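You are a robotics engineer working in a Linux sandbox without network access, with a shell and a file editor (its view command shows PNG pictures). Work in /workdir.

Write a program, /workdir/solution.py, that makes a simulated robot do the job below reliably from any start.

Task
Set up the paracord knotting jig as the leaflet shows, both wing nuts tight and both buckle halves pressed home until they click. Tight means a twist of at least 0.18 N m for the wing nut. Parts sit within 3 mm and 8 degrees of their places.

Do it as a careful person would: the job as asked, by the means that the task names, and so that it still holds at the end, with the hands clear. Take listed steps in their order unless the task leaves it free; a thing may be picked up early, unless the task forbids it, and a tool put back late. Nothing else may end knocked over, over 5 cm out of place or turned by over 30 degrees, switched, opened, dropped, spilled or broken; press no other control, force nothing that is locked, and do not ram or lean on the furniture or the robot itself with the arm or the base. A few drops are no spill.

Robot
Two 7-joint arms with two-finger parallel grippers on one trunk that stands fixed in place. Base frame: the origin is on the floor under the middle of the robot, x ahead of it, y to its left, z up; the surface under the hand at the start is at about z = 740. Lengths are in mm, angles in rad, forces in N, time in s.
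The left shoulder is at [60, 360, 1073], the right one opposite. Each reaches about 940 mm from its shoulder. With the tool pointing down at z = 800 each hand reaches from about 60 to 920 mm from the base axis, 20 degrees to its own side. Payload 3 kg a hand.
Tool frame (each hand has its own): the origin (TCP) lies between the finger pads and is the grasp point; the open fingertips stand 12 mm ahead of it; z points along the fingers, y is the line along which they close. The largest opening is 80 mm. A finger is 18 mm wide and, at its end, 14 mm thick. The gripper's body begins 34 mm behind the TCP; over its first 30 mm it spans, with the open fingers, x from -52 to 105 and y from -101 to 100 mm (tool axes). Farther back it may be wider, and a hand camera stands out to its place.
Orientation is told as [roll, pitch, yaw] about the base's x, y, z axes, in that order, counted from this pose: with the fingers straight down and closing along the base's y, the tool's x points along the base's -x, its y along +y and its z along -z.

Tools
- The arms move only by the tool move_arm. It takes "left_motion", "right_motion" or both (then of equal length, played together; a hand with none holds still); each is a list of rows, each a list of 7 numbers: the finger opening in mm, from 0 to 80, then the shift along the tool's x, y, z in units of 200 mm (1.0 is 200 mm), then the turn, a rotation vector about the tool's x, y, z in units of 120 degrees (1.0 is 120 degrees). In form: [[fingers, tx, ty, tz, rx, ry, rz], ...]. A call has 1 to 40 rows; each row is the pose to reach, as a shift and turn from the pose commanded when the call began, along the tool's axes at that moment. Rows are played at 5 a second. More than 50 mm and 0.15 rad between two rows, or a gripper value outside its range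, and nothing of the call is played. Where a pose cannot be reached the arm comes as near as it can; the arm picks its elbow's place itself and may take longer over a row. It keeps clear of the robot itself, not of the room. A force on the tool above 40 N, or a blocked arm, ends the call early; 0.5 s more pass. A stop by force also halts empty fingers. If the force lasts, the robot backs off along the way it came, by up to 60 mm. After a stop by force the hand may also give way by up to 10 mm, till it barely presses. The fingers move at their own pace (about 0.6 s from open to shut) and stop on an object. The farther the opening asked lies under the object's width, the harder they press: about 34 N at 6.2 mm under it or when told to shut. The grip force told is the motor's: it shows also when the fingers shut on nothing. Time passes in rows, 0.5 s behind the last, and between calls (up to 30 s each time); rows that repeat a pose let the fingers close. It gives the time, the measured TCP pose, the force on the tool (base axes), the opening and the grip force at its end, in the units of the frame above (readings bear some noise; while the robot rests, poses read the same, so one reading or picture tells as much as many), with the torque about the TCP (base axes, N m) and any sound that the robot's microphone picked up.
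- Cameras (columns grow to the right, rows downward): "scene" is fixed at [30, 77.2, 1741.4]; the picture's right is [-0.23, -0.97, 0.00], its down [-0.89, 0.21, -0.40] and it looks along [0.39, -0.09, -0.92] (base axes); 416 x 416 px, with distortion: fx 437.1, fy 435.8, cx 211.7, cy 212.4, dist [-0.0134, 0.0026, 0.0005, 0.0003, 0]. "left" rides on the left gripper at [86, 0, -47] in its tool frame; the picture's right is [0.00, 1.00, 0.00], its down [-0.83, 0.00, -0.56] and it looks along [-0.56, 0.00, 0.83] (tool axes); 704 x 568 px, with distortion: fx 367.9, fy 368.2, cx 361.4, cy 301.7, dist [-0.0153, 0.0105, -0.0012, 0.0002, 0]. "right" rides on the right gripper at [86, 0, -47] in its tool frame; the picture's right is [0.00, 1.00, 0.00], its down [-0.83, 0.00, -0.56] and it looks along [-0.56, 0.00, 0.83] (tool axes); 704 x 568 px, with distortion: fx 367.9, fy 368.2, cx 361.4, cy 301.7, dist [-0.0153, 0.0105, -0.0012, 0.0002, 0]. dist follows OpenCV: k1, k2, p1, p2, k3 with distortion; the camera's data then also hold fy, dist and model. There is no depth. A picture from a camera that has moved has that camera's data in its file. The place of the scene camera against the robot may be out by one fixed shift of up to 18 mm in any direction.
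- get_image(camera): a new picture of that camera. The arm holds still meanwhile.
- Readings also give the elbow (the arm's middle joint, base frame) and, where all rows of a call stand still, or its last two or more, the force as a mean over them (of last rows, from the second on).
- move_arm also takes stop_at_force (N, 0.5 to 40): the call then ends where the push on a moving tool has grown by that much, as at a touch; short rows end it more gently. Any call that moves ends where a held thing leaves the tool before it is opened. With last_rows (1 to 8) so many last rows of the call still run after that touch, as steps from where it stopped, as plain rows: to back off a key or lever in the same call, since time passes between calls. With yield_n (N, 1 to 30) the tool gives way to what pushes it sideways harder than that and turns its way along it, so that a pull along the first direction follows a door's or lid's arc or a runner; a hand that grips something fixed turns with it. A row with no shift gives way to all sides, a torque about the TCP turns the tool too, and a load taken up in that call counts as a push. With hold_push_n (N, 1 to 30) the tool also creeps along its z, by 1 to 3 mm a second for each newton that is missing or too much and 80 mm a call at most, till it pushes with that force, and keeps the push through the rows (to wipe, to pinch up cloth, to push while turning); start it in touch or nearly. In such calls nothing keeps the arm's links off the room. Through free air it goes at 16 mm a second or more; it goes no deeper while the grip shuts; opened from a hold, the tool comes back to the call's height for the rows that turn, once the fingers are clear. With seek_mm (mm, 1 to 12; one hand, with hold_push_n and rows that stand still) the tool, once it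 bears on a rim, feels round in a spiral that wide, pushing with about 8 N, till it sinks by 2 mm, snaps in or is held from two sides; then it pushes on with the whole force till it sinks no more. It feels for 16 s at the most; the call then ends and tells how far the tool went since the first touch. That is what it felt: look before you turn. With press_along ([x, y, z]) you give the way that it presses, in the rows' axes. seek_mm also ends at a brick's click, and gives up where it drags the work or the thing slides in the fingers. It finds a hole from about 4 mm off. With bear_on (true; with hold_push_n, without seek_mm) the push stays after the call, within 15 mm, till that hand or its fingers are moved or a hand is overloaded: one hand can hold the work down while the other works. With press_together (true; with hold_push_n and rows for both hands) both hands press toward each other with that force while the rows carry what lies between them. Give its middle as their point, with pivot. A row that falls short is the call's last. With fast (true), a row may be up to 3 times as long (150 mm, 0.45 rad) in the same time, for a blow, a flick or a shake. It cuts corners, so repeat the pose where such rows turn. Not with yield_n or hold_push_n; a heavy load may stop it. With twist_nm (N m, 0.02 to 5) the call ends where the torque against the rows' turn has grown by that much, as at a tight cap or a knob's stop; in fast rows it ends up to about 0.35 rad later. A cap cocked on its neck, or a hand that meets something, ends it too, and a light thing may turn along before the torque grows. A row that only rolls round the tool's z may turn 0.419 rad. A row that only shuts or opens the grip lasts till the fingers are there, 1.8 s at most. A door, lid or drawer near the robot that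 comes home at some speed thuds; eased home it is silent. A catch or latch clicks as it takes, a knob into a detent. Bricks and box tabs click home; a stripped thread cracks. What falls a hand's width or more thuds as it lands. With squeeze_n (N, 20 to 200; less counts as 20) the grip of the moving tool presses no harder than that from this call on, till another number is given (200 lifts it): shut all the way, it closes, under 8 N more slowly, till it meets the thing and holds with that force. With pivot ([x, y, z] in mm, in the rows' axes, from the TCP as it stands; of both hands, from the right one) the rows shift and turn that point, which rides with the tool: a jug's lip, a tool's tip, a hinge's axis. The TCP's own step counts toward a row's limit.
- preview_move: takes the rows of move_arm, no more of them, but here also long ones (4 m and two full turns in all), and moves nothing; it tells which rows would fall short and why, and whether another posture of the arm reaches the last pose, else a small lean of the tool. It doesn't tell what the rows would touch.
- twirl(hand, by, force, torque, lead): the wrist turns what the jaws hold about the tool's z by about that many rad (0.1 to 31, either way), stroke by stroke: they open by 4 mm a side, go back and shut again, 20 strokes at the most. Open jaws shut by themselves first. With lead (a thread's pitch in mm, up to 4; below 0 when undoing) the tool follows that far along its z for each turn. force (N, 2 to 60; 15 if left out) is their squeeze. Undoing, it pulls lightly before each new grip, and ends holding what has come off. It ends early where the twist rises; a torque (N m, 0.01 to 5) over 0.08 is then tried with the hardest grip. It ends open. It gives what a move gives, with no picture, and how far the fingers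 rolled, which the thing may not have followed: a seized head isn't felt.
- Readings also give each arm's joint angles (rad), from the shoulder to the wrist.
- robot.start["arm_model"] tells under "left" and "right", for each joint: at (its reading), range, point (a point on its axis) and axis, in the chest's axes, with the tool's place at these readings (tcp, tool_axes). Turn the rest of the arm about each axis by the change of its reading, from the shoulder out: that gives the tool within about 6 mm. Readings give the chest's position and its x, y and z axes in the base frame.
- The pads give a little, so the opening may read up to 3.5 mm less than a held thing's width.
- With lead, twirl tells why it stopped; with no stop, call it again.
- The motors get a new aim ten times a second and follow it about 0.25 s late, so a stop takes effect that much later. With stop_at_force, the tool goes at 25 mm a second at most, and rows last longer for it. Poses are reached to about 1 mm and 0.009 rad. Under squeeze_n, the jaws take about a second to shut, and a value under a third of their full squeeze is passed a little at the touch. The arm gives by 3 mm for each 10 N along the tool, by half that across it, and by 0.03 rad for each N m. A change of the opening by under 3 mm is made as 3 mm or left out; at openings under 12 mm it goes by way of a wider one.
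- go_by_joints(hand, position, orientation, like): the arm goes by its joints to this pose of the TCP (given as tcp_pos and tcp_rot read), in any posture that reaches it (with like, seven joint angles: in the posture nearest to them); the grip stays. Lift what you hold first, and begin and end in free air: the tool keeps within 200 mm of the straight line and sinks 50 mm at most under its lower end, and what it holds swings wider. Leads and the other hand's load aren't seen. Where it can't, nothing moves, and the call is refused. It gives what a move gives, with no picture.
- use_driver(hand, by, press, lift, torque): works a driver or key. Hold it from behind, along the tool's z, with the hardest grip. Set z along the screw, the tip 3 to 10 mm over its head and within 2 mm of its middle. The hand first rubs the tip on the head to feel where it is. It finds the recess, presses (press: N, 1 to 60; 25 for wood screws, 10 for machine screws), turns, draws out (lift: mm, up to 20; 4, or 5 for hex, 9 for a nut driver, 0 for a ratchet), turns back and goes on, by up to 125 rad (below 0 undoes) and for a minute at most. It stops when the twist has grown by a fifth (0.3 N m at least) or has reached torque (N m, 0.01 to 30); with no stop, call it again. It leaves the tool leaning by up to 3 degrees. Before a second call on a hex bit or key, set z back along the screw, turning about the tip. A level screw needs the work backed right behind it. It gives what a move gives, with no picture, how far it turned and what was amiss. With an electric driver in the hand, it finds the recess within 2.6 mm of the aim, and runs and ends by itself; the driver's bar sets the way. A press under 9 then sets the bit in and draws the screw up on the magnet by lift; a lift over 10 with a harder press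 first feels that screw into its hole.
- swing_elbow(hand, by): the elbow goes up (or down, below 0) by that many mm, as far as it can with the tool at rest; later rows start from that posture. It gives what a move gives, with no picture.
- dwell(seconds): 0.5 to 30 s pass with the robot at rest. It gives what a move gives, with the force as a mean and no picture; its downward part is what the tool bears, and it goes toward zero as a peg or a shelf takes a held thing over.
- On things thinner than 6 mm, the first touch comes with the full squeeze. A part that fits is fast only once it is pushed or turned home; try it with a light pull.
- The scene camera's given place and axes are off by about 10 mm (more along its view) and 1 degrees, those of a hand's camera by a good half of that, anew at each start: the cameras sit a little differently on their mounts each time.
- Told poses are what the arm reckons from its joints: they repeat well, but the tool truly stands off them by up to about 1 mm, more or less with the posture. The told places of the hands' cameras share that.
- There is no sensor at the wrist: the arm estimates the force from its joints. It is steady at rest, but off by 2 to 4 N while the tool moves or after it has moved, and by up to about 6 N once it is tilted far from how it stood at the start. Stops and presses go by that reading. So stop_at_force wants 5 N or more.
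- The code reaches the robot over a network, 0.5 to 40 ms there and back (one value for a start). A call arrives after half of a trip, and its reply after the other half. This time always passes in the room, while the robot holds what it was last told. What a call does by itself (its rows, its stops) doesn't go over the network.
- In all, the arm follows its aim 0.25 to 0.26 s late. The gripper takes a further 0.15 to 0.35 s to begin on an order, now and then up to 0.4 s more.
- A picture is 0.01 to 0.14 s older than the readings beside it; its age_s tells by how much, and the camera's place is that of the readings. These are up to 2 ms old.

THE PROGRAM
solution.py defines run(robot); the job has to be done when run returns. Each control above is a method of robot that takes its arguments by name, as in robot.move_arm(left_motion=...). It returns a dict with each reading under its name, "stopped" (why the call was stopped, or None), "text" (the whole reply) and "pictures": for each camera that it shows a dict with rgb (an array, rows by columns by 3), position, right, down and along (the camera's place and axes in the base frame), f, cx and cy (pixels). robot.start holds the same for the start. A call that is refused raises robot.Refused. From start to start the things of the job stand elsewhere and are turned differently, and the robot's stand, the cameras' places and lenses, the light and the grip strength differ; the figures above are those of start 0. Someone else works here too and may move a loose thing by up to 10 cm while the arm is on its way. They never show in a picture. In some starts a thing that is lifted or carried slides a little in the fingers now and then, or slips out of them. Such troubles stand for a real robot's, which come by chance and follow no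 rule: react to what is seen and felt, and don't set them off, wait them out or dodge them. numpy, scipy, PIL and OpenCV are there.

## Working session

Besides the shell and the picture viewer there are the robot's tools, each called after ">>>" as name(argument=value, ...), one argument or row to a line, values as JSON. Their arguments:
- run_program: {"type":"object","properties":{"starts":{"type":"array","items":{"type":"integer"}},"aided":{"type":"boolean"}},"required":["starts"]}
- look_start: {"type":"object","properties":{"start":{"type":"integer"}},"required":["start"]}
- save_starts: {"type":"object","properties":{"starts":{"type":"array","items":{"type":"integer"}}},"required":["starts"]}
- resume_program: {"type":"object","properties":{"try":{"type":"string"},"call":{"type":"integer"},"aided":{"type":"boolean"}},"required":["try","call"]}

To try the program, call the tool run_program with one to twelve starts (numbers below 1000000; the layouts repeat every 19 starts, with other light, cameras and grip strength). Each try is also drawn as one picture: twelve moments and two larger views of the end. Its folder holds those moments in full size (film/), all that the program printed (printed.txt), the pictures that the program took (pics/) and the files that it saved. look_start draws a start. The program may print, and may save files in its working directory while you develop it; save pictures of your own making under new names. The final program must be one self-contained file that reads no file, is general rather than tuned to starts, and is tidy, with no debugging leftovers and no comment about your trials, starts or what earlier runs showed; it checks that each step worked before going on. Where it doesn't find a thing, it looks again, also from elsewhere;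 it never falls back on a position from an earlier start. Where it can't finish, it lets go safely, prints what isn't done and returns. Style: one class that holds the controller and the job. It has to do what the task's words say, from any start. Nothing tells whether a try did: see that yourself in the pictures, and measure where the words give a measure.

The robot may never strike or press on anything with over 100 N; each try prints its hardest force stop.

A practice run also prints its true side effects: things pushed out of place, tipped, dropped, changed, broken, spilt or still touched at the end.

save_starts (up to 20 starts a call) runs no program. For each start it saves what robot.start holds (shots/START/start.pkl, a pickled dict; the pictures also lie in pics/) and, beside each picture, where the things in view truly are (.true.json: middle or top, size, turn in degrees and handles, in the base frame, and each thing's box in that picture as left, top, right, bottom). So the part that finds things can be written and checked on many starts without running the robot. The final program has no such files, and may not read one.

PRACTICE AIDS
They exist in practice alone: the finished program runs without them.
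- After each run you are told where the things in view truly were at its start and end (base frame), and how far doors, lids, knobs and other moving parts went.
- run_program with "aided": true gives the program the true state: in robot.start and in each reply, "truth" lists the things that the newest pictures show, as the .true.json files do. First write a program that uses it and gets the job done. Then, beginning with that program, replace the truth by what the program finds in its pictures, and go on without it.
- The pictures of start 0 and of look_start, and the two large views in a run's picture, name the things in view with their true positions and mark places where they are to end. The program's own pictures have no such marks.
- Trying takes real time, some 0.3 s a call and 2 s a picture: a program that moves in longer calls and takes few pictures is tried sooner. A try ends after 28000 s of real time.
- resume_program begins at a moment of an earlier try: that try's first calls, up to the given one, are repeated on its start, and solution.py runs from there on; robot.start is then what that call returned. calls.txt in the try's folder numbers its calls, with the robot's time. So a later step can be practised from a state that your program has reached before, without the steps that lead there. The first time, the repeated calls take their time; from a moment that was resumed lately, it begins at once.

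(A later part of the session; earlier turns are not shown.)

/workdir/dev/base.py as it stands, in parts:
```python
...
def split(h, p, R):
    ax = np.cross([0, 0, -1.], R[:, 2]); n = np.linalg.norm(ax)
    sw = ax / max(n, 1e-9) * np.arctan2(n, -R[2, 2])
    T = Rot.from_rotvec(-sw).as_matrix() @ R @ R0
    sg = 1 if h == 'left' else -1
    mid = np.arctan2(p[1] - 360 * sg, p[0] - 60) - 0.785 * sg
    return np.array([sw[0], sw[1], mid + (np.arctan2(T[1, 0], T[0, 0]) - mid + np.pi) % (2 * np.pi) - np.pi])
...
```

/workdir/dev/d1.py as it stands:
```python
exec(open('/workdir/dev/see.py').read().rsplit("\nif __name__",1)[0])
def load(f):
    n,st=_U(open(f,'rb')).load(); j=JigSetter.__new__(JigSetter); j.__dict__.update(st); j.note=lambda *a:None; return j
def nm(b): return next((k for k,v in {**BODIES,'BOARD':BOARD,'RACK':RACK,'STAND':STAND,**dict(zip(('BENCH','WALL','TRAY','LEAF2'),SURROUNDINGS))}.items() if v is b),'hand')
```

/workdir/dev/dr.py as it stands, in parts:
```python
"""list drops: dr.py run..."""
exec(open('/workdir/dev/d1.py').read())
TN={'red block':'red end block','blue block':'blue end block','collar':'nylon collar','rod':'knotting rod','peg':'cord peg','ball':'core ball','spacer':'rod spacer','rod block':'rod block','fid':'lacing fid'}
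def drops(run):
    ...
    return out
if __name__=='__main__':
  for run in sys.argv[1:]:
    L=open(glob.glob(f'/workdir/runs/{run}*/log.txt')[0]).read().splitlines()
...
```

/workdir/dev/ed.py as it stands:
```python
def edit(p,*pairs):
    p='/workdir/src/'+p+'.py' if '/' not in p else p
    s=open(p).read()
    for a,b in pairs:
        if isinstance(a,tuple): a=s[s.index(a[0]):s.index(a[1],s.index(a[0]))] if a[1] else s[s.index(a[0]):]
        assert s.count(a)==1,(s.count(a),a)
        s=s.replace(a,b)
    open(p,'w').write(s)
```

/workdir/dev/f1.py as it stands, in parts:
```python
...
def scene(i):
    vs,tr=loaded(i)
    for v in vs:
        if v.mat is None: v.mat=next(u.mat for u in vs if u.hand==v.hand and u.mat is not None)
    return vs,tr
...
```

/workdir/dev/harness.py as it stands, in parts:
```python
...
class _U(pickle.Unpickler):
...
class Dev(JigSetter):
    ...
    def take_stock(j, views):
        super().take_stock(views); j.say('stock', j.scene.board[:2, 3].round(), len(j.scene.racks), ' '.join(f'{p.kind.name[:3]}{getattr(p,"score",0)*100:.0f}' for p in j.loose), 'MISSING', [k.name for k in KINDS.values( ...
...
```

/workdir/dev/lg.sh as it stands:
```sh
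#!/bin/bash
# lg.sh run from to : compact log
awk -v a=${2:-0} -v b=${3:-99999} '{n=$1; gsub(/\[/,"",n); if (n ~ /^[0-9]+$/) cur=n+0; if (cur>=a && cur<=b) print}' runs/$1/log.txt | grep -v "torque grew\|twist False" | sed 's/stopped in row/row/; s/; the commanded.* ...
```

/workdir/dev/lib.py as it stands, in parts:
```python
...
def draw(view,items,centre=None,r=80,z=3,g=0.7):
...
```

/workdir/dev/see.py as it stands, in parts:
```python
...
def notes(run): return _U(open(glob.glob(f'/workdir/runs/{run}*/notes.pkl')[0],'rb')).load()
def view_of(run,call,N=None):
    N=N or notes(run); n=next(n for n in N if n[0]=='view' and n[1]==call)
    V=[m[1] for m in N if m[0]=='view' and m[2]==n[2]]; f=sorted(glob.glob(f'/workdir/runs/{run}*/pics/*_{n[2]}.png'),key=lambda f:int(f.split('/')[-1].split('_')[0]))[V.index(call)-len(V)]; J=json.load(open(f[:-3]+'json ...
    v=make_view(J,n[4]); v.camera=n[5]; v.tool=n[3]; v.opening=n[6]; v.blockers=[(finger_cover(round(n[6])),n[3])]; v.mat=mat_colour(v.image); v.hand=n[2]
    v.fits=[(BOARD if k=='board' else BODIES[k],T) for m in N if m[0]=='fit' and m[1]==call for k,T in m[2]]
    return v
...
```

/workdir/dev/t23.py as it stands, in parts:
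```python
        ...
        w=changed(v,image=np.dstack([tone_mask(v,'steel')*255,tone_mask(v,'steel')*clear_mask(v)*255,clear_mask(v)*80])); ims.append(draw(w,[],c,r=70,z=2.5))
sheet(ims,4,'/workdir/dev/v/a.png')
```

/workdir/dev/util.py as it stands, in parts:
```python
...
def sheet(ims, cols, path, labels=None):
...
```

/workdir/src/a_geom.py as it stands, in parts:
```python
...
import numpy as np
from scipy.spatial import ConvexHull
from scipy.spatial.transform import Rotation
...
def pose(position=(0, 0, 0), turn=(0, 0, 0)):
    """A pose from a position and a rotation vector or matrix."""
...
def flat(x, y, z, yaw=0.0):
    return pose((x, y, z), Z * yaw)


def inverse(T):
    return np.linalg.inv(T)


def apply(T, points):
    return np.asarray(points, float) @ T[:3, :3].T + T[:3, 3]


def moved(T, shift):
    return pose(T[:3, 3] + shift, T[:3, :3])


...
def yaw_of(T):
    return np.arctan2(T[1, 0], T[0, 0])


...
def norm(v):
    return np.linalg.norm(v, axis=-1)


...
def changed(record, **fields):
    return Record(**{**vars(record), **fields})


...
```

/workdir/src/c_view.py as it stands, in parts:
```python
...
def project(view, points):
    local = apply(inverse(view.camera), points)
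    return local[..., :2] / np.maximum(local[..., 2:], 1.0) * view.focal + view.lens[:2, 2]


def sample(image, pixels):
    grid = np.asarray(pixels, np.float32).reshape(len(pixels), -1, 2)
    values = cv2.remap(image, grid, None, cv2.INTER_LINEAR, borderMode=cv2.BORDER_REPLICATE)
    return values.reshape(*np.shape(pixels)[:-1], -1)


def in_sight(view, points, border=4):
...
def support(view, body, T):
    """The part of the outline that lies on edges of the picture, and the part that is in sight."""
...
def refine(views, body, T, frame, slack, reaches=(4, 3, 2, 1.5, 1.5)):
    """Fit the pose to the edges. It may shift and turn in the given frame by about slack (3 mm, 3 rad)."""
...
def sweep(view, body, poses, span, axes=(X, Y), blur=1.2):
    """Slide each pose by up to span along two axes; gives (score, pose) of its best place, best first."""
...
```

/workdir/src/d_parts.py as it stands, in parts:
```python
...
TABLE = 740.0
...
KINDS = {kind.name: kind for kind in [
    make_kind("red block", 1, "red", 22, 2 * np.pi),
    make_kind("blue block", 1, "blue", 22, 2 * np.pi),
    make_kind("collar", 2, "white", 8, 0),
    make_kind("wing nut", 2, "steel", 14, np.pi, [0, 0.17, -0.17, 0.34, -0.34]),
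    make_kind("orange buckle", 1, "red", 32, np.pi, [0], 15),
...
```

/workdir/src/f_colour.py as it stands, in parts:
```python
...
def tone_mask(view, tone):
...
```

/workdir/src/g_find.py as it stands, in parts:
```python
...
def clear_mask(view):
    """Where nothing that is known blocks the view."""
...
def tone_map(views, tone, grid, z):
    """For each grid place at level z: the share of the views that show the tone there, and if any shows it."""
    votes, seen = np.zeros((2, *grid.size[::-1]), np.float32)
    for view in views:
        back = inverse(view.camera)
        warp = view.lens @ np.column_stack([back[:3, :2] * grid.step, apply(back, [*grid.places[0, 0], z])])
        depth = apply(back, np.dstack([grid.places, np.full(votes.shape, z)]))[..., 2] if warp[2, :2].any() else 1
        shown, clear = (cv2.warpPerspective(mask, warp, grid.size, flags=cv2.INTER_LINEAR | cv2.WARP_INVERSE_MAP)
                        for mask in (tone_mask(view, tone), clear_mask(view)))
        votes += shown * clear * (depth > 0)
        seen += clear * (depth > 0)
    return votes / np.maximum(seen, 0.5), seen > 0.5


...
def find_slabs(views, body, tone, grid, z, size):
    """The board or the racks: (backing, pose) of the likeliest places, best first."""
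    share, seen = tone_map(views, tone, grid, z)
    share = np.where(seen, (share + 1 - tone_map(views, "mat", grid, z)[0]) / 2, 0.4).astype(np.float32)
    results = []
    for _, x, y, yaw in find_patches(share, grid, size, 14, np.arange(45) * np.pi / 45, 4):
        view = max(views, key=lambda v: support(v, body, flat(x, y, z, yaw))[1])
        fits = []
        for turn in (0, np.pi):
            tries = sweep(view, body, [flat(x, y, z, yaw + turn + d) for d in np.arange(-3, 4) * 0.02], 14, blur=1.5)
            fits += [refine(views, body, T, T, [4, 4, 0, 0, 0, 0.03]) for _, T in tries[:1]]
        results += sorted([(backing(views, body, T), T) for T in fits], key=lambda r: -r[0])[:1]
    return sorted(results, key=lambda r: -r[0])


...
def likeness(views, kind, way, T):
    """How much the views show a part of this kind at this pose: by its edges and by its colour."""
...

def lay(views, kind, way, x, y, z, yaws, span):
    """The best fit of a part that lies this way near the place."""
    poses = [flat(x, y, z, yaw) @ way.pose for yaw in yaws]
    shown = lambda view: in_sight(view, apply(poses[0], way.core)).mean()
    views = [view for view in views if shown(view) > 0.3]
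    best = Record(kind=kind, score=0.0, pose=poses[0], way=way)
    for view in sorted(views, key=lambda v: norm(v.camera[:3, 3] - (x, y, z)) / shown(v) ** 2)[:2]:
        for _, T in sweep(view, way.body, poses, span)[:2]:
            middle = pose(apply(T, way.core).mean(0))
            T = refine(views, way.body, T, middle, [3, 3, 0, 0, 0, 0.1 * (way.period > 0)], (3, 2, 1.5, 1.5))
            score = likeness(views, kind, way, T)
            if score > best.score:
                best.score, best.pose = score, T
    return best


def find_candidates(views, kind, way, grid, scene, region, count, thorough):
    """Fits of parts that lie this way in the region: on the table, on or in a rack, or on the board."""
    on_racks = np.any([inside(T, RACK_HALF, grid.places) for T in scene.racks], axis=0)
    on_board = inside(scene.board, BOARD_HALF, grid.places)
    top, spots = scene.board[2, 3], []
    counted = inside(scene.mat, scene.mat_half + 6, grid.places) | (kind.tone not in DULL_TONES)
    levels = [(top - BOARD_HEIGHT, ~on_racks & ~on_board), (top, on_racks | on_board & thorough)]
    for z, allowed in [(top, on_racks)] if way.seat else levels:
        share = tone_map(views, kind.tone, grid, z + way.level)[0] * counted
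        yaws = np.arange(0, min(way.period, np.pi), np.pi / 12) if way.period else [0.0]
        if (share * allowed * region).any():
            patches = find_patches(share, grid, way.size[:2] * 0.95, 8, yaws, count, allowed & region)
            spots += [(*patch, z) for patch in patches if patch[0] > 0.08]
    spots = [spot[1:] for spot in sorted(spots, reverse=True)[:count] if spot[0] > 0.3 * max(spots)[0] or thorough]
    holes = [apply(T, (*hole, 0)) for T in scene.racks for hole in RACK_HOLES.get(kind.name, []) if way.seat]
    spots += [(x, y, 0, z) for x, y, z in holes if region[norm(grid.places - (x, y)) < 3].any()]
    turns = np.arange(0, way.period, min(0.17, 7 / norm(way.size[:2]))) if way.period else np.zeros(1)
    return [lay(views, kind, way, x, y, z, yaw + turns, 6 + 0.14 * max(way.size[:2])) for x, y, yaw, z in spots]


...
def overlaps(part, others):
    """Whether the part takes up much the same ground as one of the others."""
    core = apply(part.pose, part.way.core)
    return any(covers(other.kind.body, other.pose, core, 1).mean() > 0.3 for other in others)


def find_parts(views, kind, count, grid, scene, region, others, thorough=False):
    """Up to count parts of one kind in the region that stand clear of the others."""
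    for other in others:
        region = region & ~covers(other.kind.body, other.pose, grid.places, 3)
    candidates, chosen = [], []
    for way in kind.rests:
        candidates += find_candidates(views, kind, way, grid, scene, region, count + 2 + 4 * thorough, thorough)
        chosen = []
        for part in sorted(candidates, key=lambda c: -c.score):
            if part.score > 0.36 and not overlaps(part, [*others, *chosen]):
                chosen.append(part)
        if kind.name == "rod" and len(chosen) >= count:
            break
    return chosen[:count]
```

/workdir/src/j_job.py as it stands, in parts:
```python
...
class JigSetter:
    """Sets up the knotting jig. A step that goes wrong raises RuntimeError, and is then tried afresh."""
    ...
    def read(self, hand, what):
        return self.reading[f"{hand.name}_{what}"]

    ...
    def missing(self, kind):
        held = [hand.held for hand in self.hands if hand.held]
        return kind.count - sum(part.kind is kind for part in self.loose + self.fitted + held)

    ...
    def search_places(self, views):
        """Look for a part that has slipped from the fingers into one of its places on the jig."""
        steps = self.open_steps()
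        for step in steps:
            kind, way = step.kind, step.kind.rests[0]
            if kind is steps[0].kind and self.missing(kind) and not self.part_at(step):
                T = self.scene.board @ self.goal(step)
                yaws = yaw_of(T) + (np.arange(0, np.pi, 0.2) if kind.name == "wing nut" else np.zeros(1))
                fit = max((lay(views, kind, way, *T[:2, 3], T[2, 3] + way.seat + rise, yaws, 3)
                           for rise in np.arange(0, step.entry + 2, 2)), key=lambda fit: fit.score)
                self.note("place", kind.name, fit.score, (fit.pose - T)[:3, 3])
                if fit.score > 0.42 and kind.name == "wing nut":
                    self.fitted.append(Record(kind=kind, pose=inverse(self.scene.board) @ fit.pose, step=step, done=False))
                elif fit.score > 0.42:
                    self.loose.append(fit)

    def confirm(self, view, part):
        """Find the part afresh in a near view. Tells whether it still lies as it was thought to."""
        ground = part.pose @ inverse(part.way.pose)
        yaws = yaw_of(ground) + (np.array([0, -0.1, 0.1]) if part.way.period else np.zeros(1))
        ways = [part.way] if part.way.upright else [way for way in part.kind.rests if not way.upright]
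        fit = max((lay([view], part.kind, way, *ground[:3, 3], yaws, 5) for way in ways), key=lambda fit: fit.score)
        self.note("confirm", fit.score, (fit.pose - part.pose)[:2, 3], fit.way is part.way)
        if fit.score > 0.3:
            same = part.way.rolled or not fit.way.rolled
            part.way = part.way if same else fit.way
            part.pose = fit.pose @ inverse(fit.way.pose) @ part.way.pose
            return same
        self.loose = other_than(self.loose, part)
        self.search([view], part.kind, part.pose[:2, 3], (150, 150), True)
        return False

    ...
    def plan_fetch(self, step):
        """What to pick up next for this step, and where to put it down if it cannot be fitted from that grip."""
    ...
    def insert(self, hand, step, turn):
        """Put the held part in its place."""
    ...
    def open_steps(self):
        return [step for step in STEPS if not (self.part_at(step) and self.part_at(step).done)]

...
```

```bash
cd /workdir; dev/lg.sh 036_start33 46 206 170 | grep -v " place \|^ *[0-9]* [0-9.]* == " | cut -c1-150; echo; dev/lg.sh 036_start36 1309 1361 170 | grep -v " place "; echo;  dev/lg.sh 036_start20 669 741 170 | grep -v " place "
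```

```text
 46 59.3 stock [547. -5.] 2 red82 blu77 rod77 spa73 bal58 col70 col67 ora70 pur65 peg68 peg65 peg64 peg63 fid83 rod61 rod60 rod58 rod55 win69 win68 MI
 46 59.3 plan red block [373. 202. 740.] left cost 4.66 lean 0.00 yaw 1.47
 51 96.6 confirm 0.08 [-1.18 5.24] True
 51 96.6 plan red block [347. 217. 740.] left cost 2.90 lean 0.00 yaw 1.33
 60 112.6 DROP red block [362. 220. 880.]
Trouble: dropped on purpose
 92 153.9 stock [547. -5.] 2 red86 blu73 rod79 spa54 bal62 col72 col70 ora70 pur66 peg71 peg68 peg65 peg64 fid87 rod75 rod67 rod63 rod55 win69 win62 M
 92 153.9 plan red block [358. 213. 740.] left cost 3.11 lean 0.00 yaw 1.39
 [101 move_arm] row 3 (left hand): the held thing left the tool
Trouble: the left hand did not get there: row 3 (left hand): the held thing left the tool
 132 240.2 stock [547. -5.] 2 red81 blu78 rod79 spa70 bal67 col73 col72 ora69 pur65 peg68 peg67 peg64 peg63 fid81 rod70 rod62 rod61 rod57 win68 win67 
 132 240.2 SKIP red block
 132 240.2 plan blue block [346. -100. 740.] left cost 1.48 lean 0.00 yaw -1.59
 [143 move_arm] row 4 (left hand): the held thing left the tool
Trouble: the left hand did not get there: row 4 (left hand): the held thing left the tool
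 174 332.9 stock [547. -5.] 2 rod78 bal65 col71 col68 ora70 pur67 peg71 peg66 peg65 peg64 fid87 rod75 rod66 rod64 rod57 win69 win63 spa70 MISSING ['bl
Trouble: the blue block was not found
 205 403.5 stock [547. -5.] 2 blu40 rod79 spa39 bal67 col71 col71 ora68 pur65 peg68 peg66 peg66 peg65 fid79 rod70 rod63 rod59 rod55 win68 win66 MISSIN
 205 403.5 SKIP blue block
 205 403.5 plan collar [632. -241. 740.] right cost 2.13 lean 0.00 yaw -0.00

1309 2656.8 stock [514. 23.] 2 peg56 peg68 peg65 peg58 fid68 MISSING []
1309 2656.8 == 15 peg
1309 2656.8 plan peg [484. 398. 741.] left cost 5.37 lean 0.00 yaw -1.31
1323 2695.3 load 0.6 [-0.74 0.05 1.18] [-0.1 -0.3 -0. ] 1.3
1323 2695.3 base 0.78 [-0.86 0.14 -0.24] [0. 0. 0.]
Trouble: the left hand did not get there: row 3 (left hand): FORCE
1361 2752.1 stock [514. 23.] 2 peg59 peg69 peg60 peg55 fid70 MISSING []
1361 2752.1 SKIP peg
1361 2752.1 == 16 peg
1361 2752.1 plan peg [384. -8. 741.] right cost 2.93 lean 0.00 yaw 0.26

 669 1410.8 stock [524. 134.] 2 rod57 spa48 bal60 pur60 peg74 peg72 peg66 peg54 fid76 rod74 rod71 rod68 rod66 MISSING []
 669 1410.8 == 7 purple buckle
 669 1410.8 plan purple buckle [387. -162. 746.] left cost 3.29 lean 0.00 yaw -0.54
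 684 1460.6 plan purple buckle [334. -52. 746.] right cost 4.06 lean 0.00 yaw 1.57
 697 1481.7 load 0.58 [-1.02 0.18 0.45] [-0.1 -0.6 -0. ] 1.1
Trouble: no clear way for the left hand
 740 1556.3 stock [524. 135.] 1 rod63 spa50 bal56 pur51 peg73 peg73 peg72 peg55 rod76 rod76 rod76 rod70 fid76 MISSING []
 740 1556.3 SKIP purple buckle
 740 1556.3 == 8 rod block
 740 1556.3 plan rod block [363. 154. 740.] left cost 2.32 lean 0.00 yaw 0.23
```

```bash
cd /workdir; cat > dev/dv.py <<'EOF'
"""dv.py run:call:x,y,z ... best view of that place in the stock ending at call"""
exec(open('/workdir/dev/d1.py').read())
ims=[]; NN={}
for a in sys.argv[1:]:
    run,c,p=a.split(':'); p=np.array(eval(p),float); N=NN.setdefault(run,notes(run)); s=next(n for n in N if n[0]=='stock' and n[1]==int(c))
    V=[view_of(run,k,N) for k in s[2]]
    pts=p+np.array([(i,j,0) for i in(-30,0,30) for j in (-30,0,30)])
    v=max(V,key=lambda v:in_sight(v,pts).mean()-norm(v.camera[:3,3]-p)/2000)
    im=draw(v,[],p,r=100,z=1.75); cv2.putText(im,f'{run[4:]} {c}',(3,14),0,0.5,(255,255,0)); ims.append(im)
sheet(ims,4,'/workdir/dev/v/a.png')
EOF
python dev/dv.py 036_start20:156:426,83,771 036_start20:294:500,124,764 036_start20:783:512,-13,777 036_start20:1479:561,72,770 036_start22:155:587,-116,813 036_start22:766:610,-223,771 036_start22:1331:642,26,774 036_start22:1472:648,-135,770 036_start33:174:338,-14,771 036_start36:87:457,166,783 036_start36:1596:574,-142,743 036_start36:1309:551,15,766
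```

```text
(no output)
```

View /workdir/dev/v/a.png

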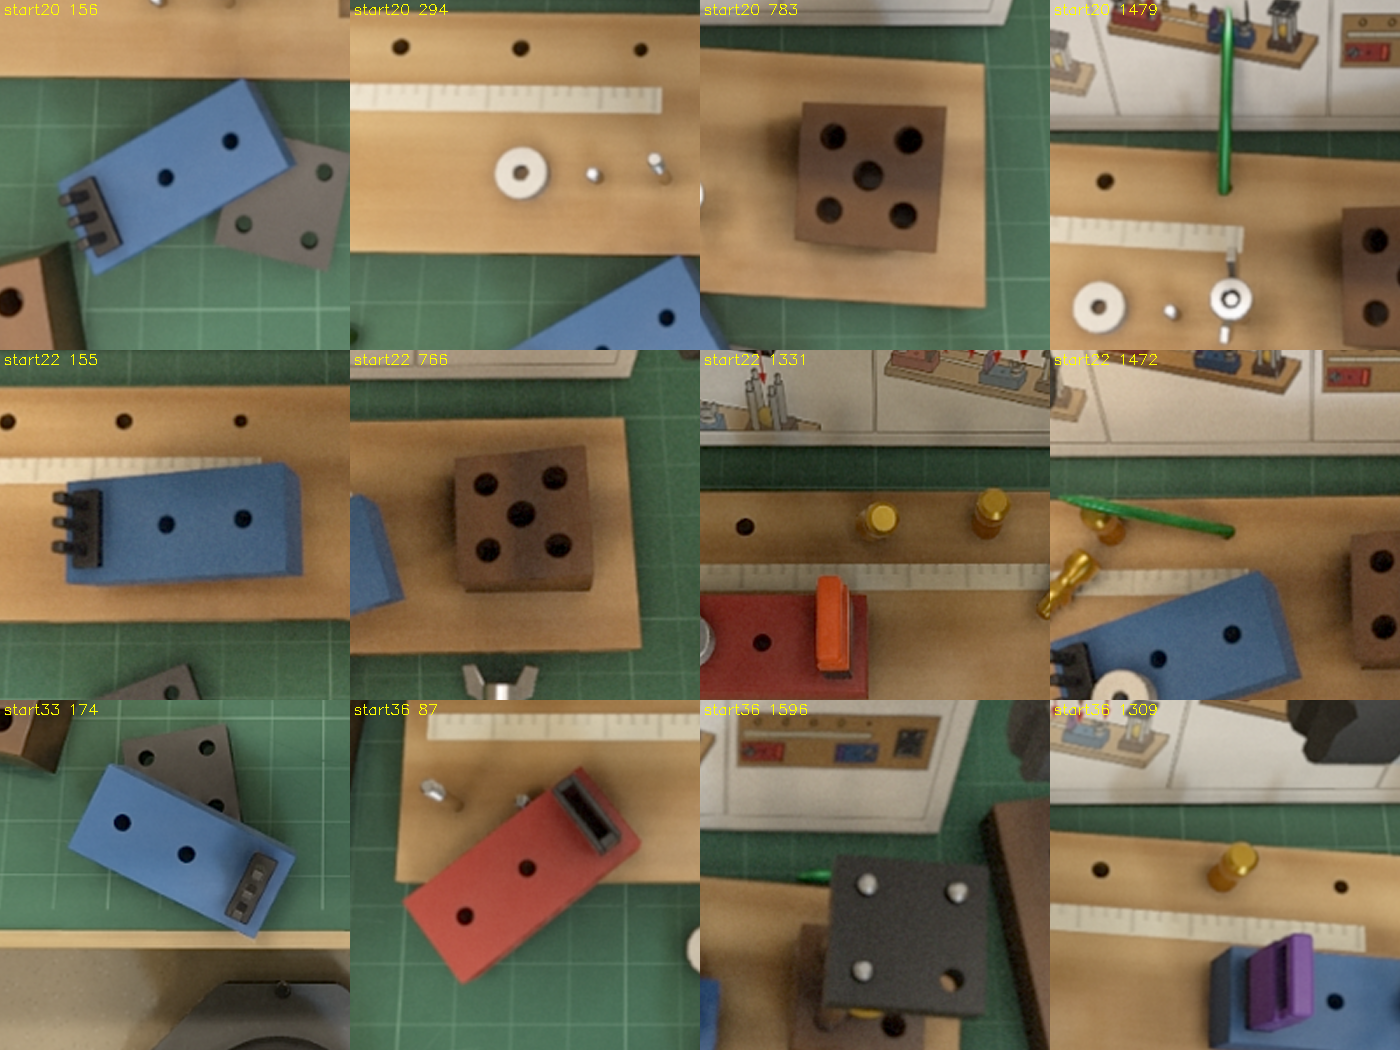

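```bash
cd /workdir; cat > /tmp/e5.py <<'EOF'
import sys; sys.path.insert(0,'/workdir/dev')
from ed import edit
edit('g_find',
('''    """For each grid place at level z: the share of the views that show the tone there, and if any shows it."""''',
 '''    """For each grid place at level z: the share of the views that show the tone there, and how many views show it."""'''),
('''    return votes / np.maximum(seen, 0.5), seen > 0.5''','''    return votes / np.maximum(seen, 0.5), seen'''),
('''np.where(seen, (share''','''np.where(seen > 0.5, (share'''),
(('def lay(','def find_candidates'),
'''def lay(views, kind, way, ground, yaws, span):
    """The best fit of a part that rests this way near this spot of ground, turned by one of the yaws."""
    poses = [pose(ground[:3, 3], Z * yaw) @ pose(turn=ground[:3, :3]) @ way.pose for yaw in yaws]
    shown = lambda view: in_sight(view, apply(poses[0], way.core)).mean()
    views = [view for view in views if shown(view) > 0.3]
    best = Record(kind=kind, score=0.0, pose=poses[0], way=way)
    for view in sorted(views, key=lambda v: norm(v.camera[:3, 3] - ground[:3, 3]) / shown(v) ** 2)[:2]:
        for _, T in sweep(view, way.body, poses, span)[:2]:
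            middle = pose(apply(T, way.core).mean(0))
            T = refine(views, way.body, T, middle, [3, 3, 0, 0, 0, 0.1 * (way.period > 0)], (3, 2, 1.5, 1.5))
            score = likeness(views, kind, way, T)
            if score > best.score:
                best.score, best.pose = score, T
    return best


def fit_freely(views, kind, way, seed):
    """The best fit of a part near the seed, at any height and slant: first to its colour in the views, then to the edges."""
    views = [view for view in views if in_sight(view, seed + 20 * np.vstack([np.eye(3), -np.eye(3)])).any()]
    clears = [clear_mask(view) for view in views]
    aways = [cv2.distanceTransform((tone_mask(view, kind.tone) * clear < 0.5).astype(np.uint8), cv2.DIST_L2, 3)
             for view, clear in zip(views, clears)]
    random, centred = np.random.default_rng(0), moved(way.pose, -Z * way.size[2] / 2)
    points, size = apply(centred, random.choice(kind.body.points, 50)) * 0.95, way.size.max()
    free = np.array([1, 1, 1, way.upright or kind.period > 0, 1, way.period > 0])
    states = np.r_[seed, 0, 0, 0] + free * random.normal(0, [size / 4, size / 4, 8, 0.25, 0.35, 9], (4000, 6))
    for width in 8 * 0.86 ** np.arange(16):
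        cloud = points @ Rotation.from_euler("xyz", states[:, 3:]).inv().as_matrix() + states[:, None, :3]
        scores = np.zeros(len(states))
        for view, away, clear in zip(views, aways, clears):
            pixels = project(view, cloud)
            scores += np.maximum(np.exp(-sample(away, pixels) / width), 0.4 - sample(clear, pixels)).mean((1, 2))
        best = states[np.argsort(-scores)[:60]]
        states = np.repeat(best, 20, 0) + free * random.normal(0, 0.5 * width, (1200, 6)) / np.repeat([1, size / 2], 3)
    fits, middle = [], pose(best[0, :3], Rotation.from_euler("xyz", best[0, 3:]).as_matrix())
    for yaw, lift in product((0, np.pi), (0, -3, 3)):
        frame = moved(middle, Z * lift) @ flat(0, 0, 0, yaw)
        T = refine(views, way.body, frame @ centred, frame, free * np.repeat([3, 0.08], 3), (5, 4, 3, 3, 2, 1.5))
        fits.append(Record(kind=kind, score=likeness(views, kind, way, T), pose=T, way=way))
    return max(fits, key=lambda fit: fit.score)


def find_strays(views, kind, grid, region):
    """Fits of parts that may have landed on top of something or lean against it."""
    levels, fits = TABLE + np.arange(4, 115, 6.0), []
    volume = np.array([share * np.minimum(seen, 3) * region for share, seen in (tone_map(views, kind.tone, grid, z) for z in levels)])
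    volume = gaussian_filter(volume, (0.7, 2, 2))
    for _ in range(5):
        level, row, column = np.unravel_index(volume.argmax(), volume.shape)
        if volume[level, row, column] > 0.25:
            seed = np.r_[grid.places[row, column], levels[level]]
            fits += [fit_freely(views, kind, way, seed) for way in (kind.standing, kind.lying) if way]
        volume[:, norm(grid.places - grid.places[row, column]) < 30] = 0
    ground = lambda fit: fit.pose @ inverse(fit.way.pose)
    return [changed(fit, score=fit.score - 0.06) for fit in fits if ground(fit)[2, 2] > (0.8 if fit.way.upright else 0.5)]


'''),
('''    return [lay(views, kind, way, x, y, z, yaw + turns,''','''    return [lay(views, kind, way, flat(x, y, z, yaw), turns,'''),
(('    candidates, chosen = [], []',''),'''    candidates = find_strays(views, kind, grid, region) if thorough else []
    for way in kind.rests:
        candidates += find_candidates(views, kind, way, grid, scene, region, count + 2 + 4 * thorough, thorough)
        chosen = []
        for part in sorted(candidates, key=lambda c: -c.score):
            if part.score > 0.36 and not overlaps(part, [*others, *chosen]):
                chosen.append(part)
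        if kind.name == "rod" and len(chosen) >= count and not thorough:
            break
    return chosen[:count]


'''))
edit('a_geom',('from scipy.spatial import ConvexHull','from scipy.ndimage import gaussian_filter\nfrom scipy.spatial import ConvexHull'))
edit('j_job',
('''                yaws = yaw_of(T) + (np.arange(0, np.pi, 0.2) if kind.name == "wing nut" else np.zeros(1))
                fit = max((lay(views, kind, way, *T[:2, 3], T[2, 3] + way.seat + rise, yaws, 3)''','''                yaws = np.arange(0, np.pi, 0.2) if kind.name == "wing nut" else [0]
                fit = max((lay(views, kind, way, moved(T, Z * (way.seat + rise)), yaws, 3)'''),
('''        yaws = yaw_of(ground) + (np.array([0, -0.1, 0.1]) if part.way.period else np.zeros(1))
''','''        yaws = [0, -0.1, 0.1] if part.way.period else [0]
'''),
('''lay([view], part.kind, way, *ground[:3, 3], yaws, 5)''','''lay([view], part.kind, way, ground, yaws, 5)'''))
EOF
python /tmp/e5.py; cat > dev/t24.py <<'EOF'
"""t24.py run:k ... : offline stock after drop k"""
exec(open('/workdir/dev/dr.py').read().split("\nif __name__")[0])
def setup(d,which=0):
    s=d.stocks[which]; cks=sorted(int(x.split('ck')[-1][:-4]) for x in glob.glob(f'/workdir/runs/{d.run}/ck*.pkl')); ck=max(k for k in cks if k<s[2][0])
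    st=_U(open(f'/workdir/runs/{d.run}/ck{ck}.pkl','rb')).load()[1]
    j=JigSetter.__new__(JigSetter); j.__dict__.update(st); j.failures=1; j.note=lambda *a:None; j.scene.board=s[3]
    for h in j.hands: h.held=None
    V=[view_of(d.run,c,d.N) for c in s[2]]
    for v in V: v.mat=v.mat if v.mat is not None else j.hands[v.hand=='right'].mat
    return j,V
if __name__=='__main__':
  D={}; ims=[]
  for a in sys.argv[2:]:
    run,ks=a.split(':'); run='036_start'+run if len(run)<4 else run
    for k in eval(f'[{ks}]'):
        d=D.setdefault(run,drops(run))[k]; j,V=setup(d); old=list(j.loose); t=time.time(); j.take_stock(V)
        new=[p for p in j.loose if not any(p.kind is o.kind and norm(p.pose[:3,3]-o.pose[:3,3])<4 for o in old)]
        def desc(p):
            b=np.vstack(p.kind.body.pieces); c=apply(p.pose,(b.min(0)+b.max(0))/2)
            return f"{p.kind.name} {getattr(p,'score',0):.2f} {c.round()} tilt {np.degrees(np.arccos(p.pose[2,2])):.0f} {'U' if p.way.upright else 'L'}"
        try: pl=j.plan_fetch(j.open_steps()[0]); pl=f"{pl.part.kind.name[:3]} {pl.part.pose[:2,3].round()} cost {pl.cost:.1f} {'fit' if pl.fitting else 'carry'}"
        except RuntimeError as e: pl=str(e)
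        print(run[4:],k,d.kind,d.true and (d.true['centre'],d.true.get('tilt')),'->',[desc(p) for p in new],[k.name for k in KINDS.values() if j.missing(k)] or '','|',pl,round(time.time()-t),flush=True)
        for p in [p for p in new if p.kind.name==d.kind][:1]:
            c=apply(p.pose,p.way.core.mean(0)); v=max(V,key=lambda v:support(v,p.kind.body,p.pose)[1]-norm(v.camera[:3,3]-c)/2000)
            im=draw(v,[(p.kind.body,p.pose)],c,r=80,z=2); cv2.putText(im,f'{run[4:]} {k}',(3,14),0,0.5,(255,255,0)); ims.append(im)
  if ims: sheet(ims,5,f'/workdir/dev/v/{sys.argv[1]}.png')
EOF
export OMP_NUM_THREADS=1 OPENBLAS_NUM_THREADS=1; (timeout 560 python dev/t24.py a 20:0,1,3,7,9,15 > /tmp/a.txt 2>&1 & timeout 560 python dev/t24.py b 22:1,3,6,10,11 36:0,17 > /tmp/b.txt 2>&1; wait); cat /tmp/a.txt /tmp/b.txt | sed 's/\.0,/,/g; s/\. / /g;s/  */ /g'
```

```text
start20 0 red block ([500, 281, 806.0], 6) -> ['red block 0.47 [501 282 807.] tilt 0 U'] | red [501 282.] cost 6.4 fit 43
start20 1 blue block ([426, 83, 771.0], 9) -> [] ['blue block'] | the blue block was not found 77
start20 3 collar ([500, 124, 764.0], 180) -> [] ['collar'] | the collar was not found 44
start20 7 rod block ([512, -13, 777.0], 21) -> ['fid 0.59 [ 481 -166 780.] tilt 0 U'] ['rod block'] | the rod block was not found 27
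start20 9 rod ([529, 401, 799.0], 21) -> ['rod 0.48 [642 -81 745.] tilt 90 L'] | rod [532 434.] cost 1.8 fit 27
start20 15 fid None -> ['fid 0.36 [583 73 752.] tilt 125 L'] | fid [551 71.] cost 5.6 carry 20
start22 1 blue block ([587, -116, 813.0], 13) -> [] ['blue block'] | the blue block was not found 51
start22 3 collar ([581, -123, 821.0], 13) -> [] ['collar'] | the collar was not found 45
start22 6 rod block ([610, -223, 771.0], 15) -> [] ['rod block'] | the rod block was not found 23
start22 10 peg ([642, 26, 774.0], 21) -> ['peg 0.58 [642 26 775.] tilt 23 U'] | peg [648 31.] cost 10.4 fit 35
start22 11 fid None -> ['fid 0.60 [ 648 -105 779.] tilt 59 L'] | the fid cannot be reached 25
start36 0 red block ([457, 166, 783.0], 0) -> ['red block 0.73 [457 166 784.] tilt 0 U'] | its place cannot be reached 70
start36 17 fid None -> ['fid 0.45 [ 573 -142 744.] tilt 90 L'] | the fid cannot be reached 12
```

```bash
cd /workdir; ls; wc -l src/*.py; ls dev
```

```text
dev
pics
runs
shots
solution.py
src
start0
   76 src/a_geom.py
   67 src/b_shape.py
  165 src/c_view.py
  113 src/d_parts.py
   69 src/e_hand.py
   36 src/f_colour.py
  220 src/g_find.py
  104 src/h_space.py
  108 src/i_steps.py
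  800 src/j_job.py
 1758 total
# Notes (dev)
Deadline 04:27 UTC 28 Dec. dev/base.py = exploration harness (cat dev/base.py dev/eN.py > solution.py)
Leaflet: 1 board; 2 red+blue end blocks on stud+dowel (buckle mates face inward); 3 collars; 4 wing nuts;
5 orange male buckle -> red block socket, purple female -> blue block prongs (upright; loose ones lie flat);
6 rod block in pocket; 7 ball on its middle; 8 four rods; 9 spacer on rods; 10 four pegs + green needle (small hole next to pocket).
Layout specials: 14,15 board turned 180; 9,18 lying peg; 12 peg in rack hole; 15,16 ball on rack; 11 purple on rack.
Board identical in all layouts (checked to 0.1mm). calibrate() in src/e_hand.py works on all 38 hands with 3 views (yaw 0, .8 + pitch .55; fingers OPEN); dev/cal19.pkl; loaded(i) gives calibrated views.
FP.pkl
P0.pkl
ba.py
base.py
build.py
c1.py
c2.py
c3.py
c4.py
c5.py
c6.py
cal0.pkl
cal19.pkl
ck.pkl
d1.py
dr.py
dv.py
e1.py
e2.py
e3.py
e4.py
e5.py
ed.py
f1.py
f2.py
harness.py
jt.py
lg.sh
lib.py
m1.py
m10.py
m11.py
m2.py
m3.py
m4.py
m5.py
m6.py
m7.py
m8.py
m9.py
p1.py
p2.py
p3.py
p4.py
pics.py
racks.pkl
s1.py
see.py
st.py
st2.py
st3.py
t1.py
t10.py
t11.py
t12.py
t13.py
t2.py
t20.py
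t21.py
t22.py
t23.py
t24.py
t3.py
t4.py
t5.py
t6.py
t7.py
t8.py
t9.py
tr.sh
util.py
v
x1.py
x2.py
x3.py
x4.py
x5.py
x6.py
x7.py
```

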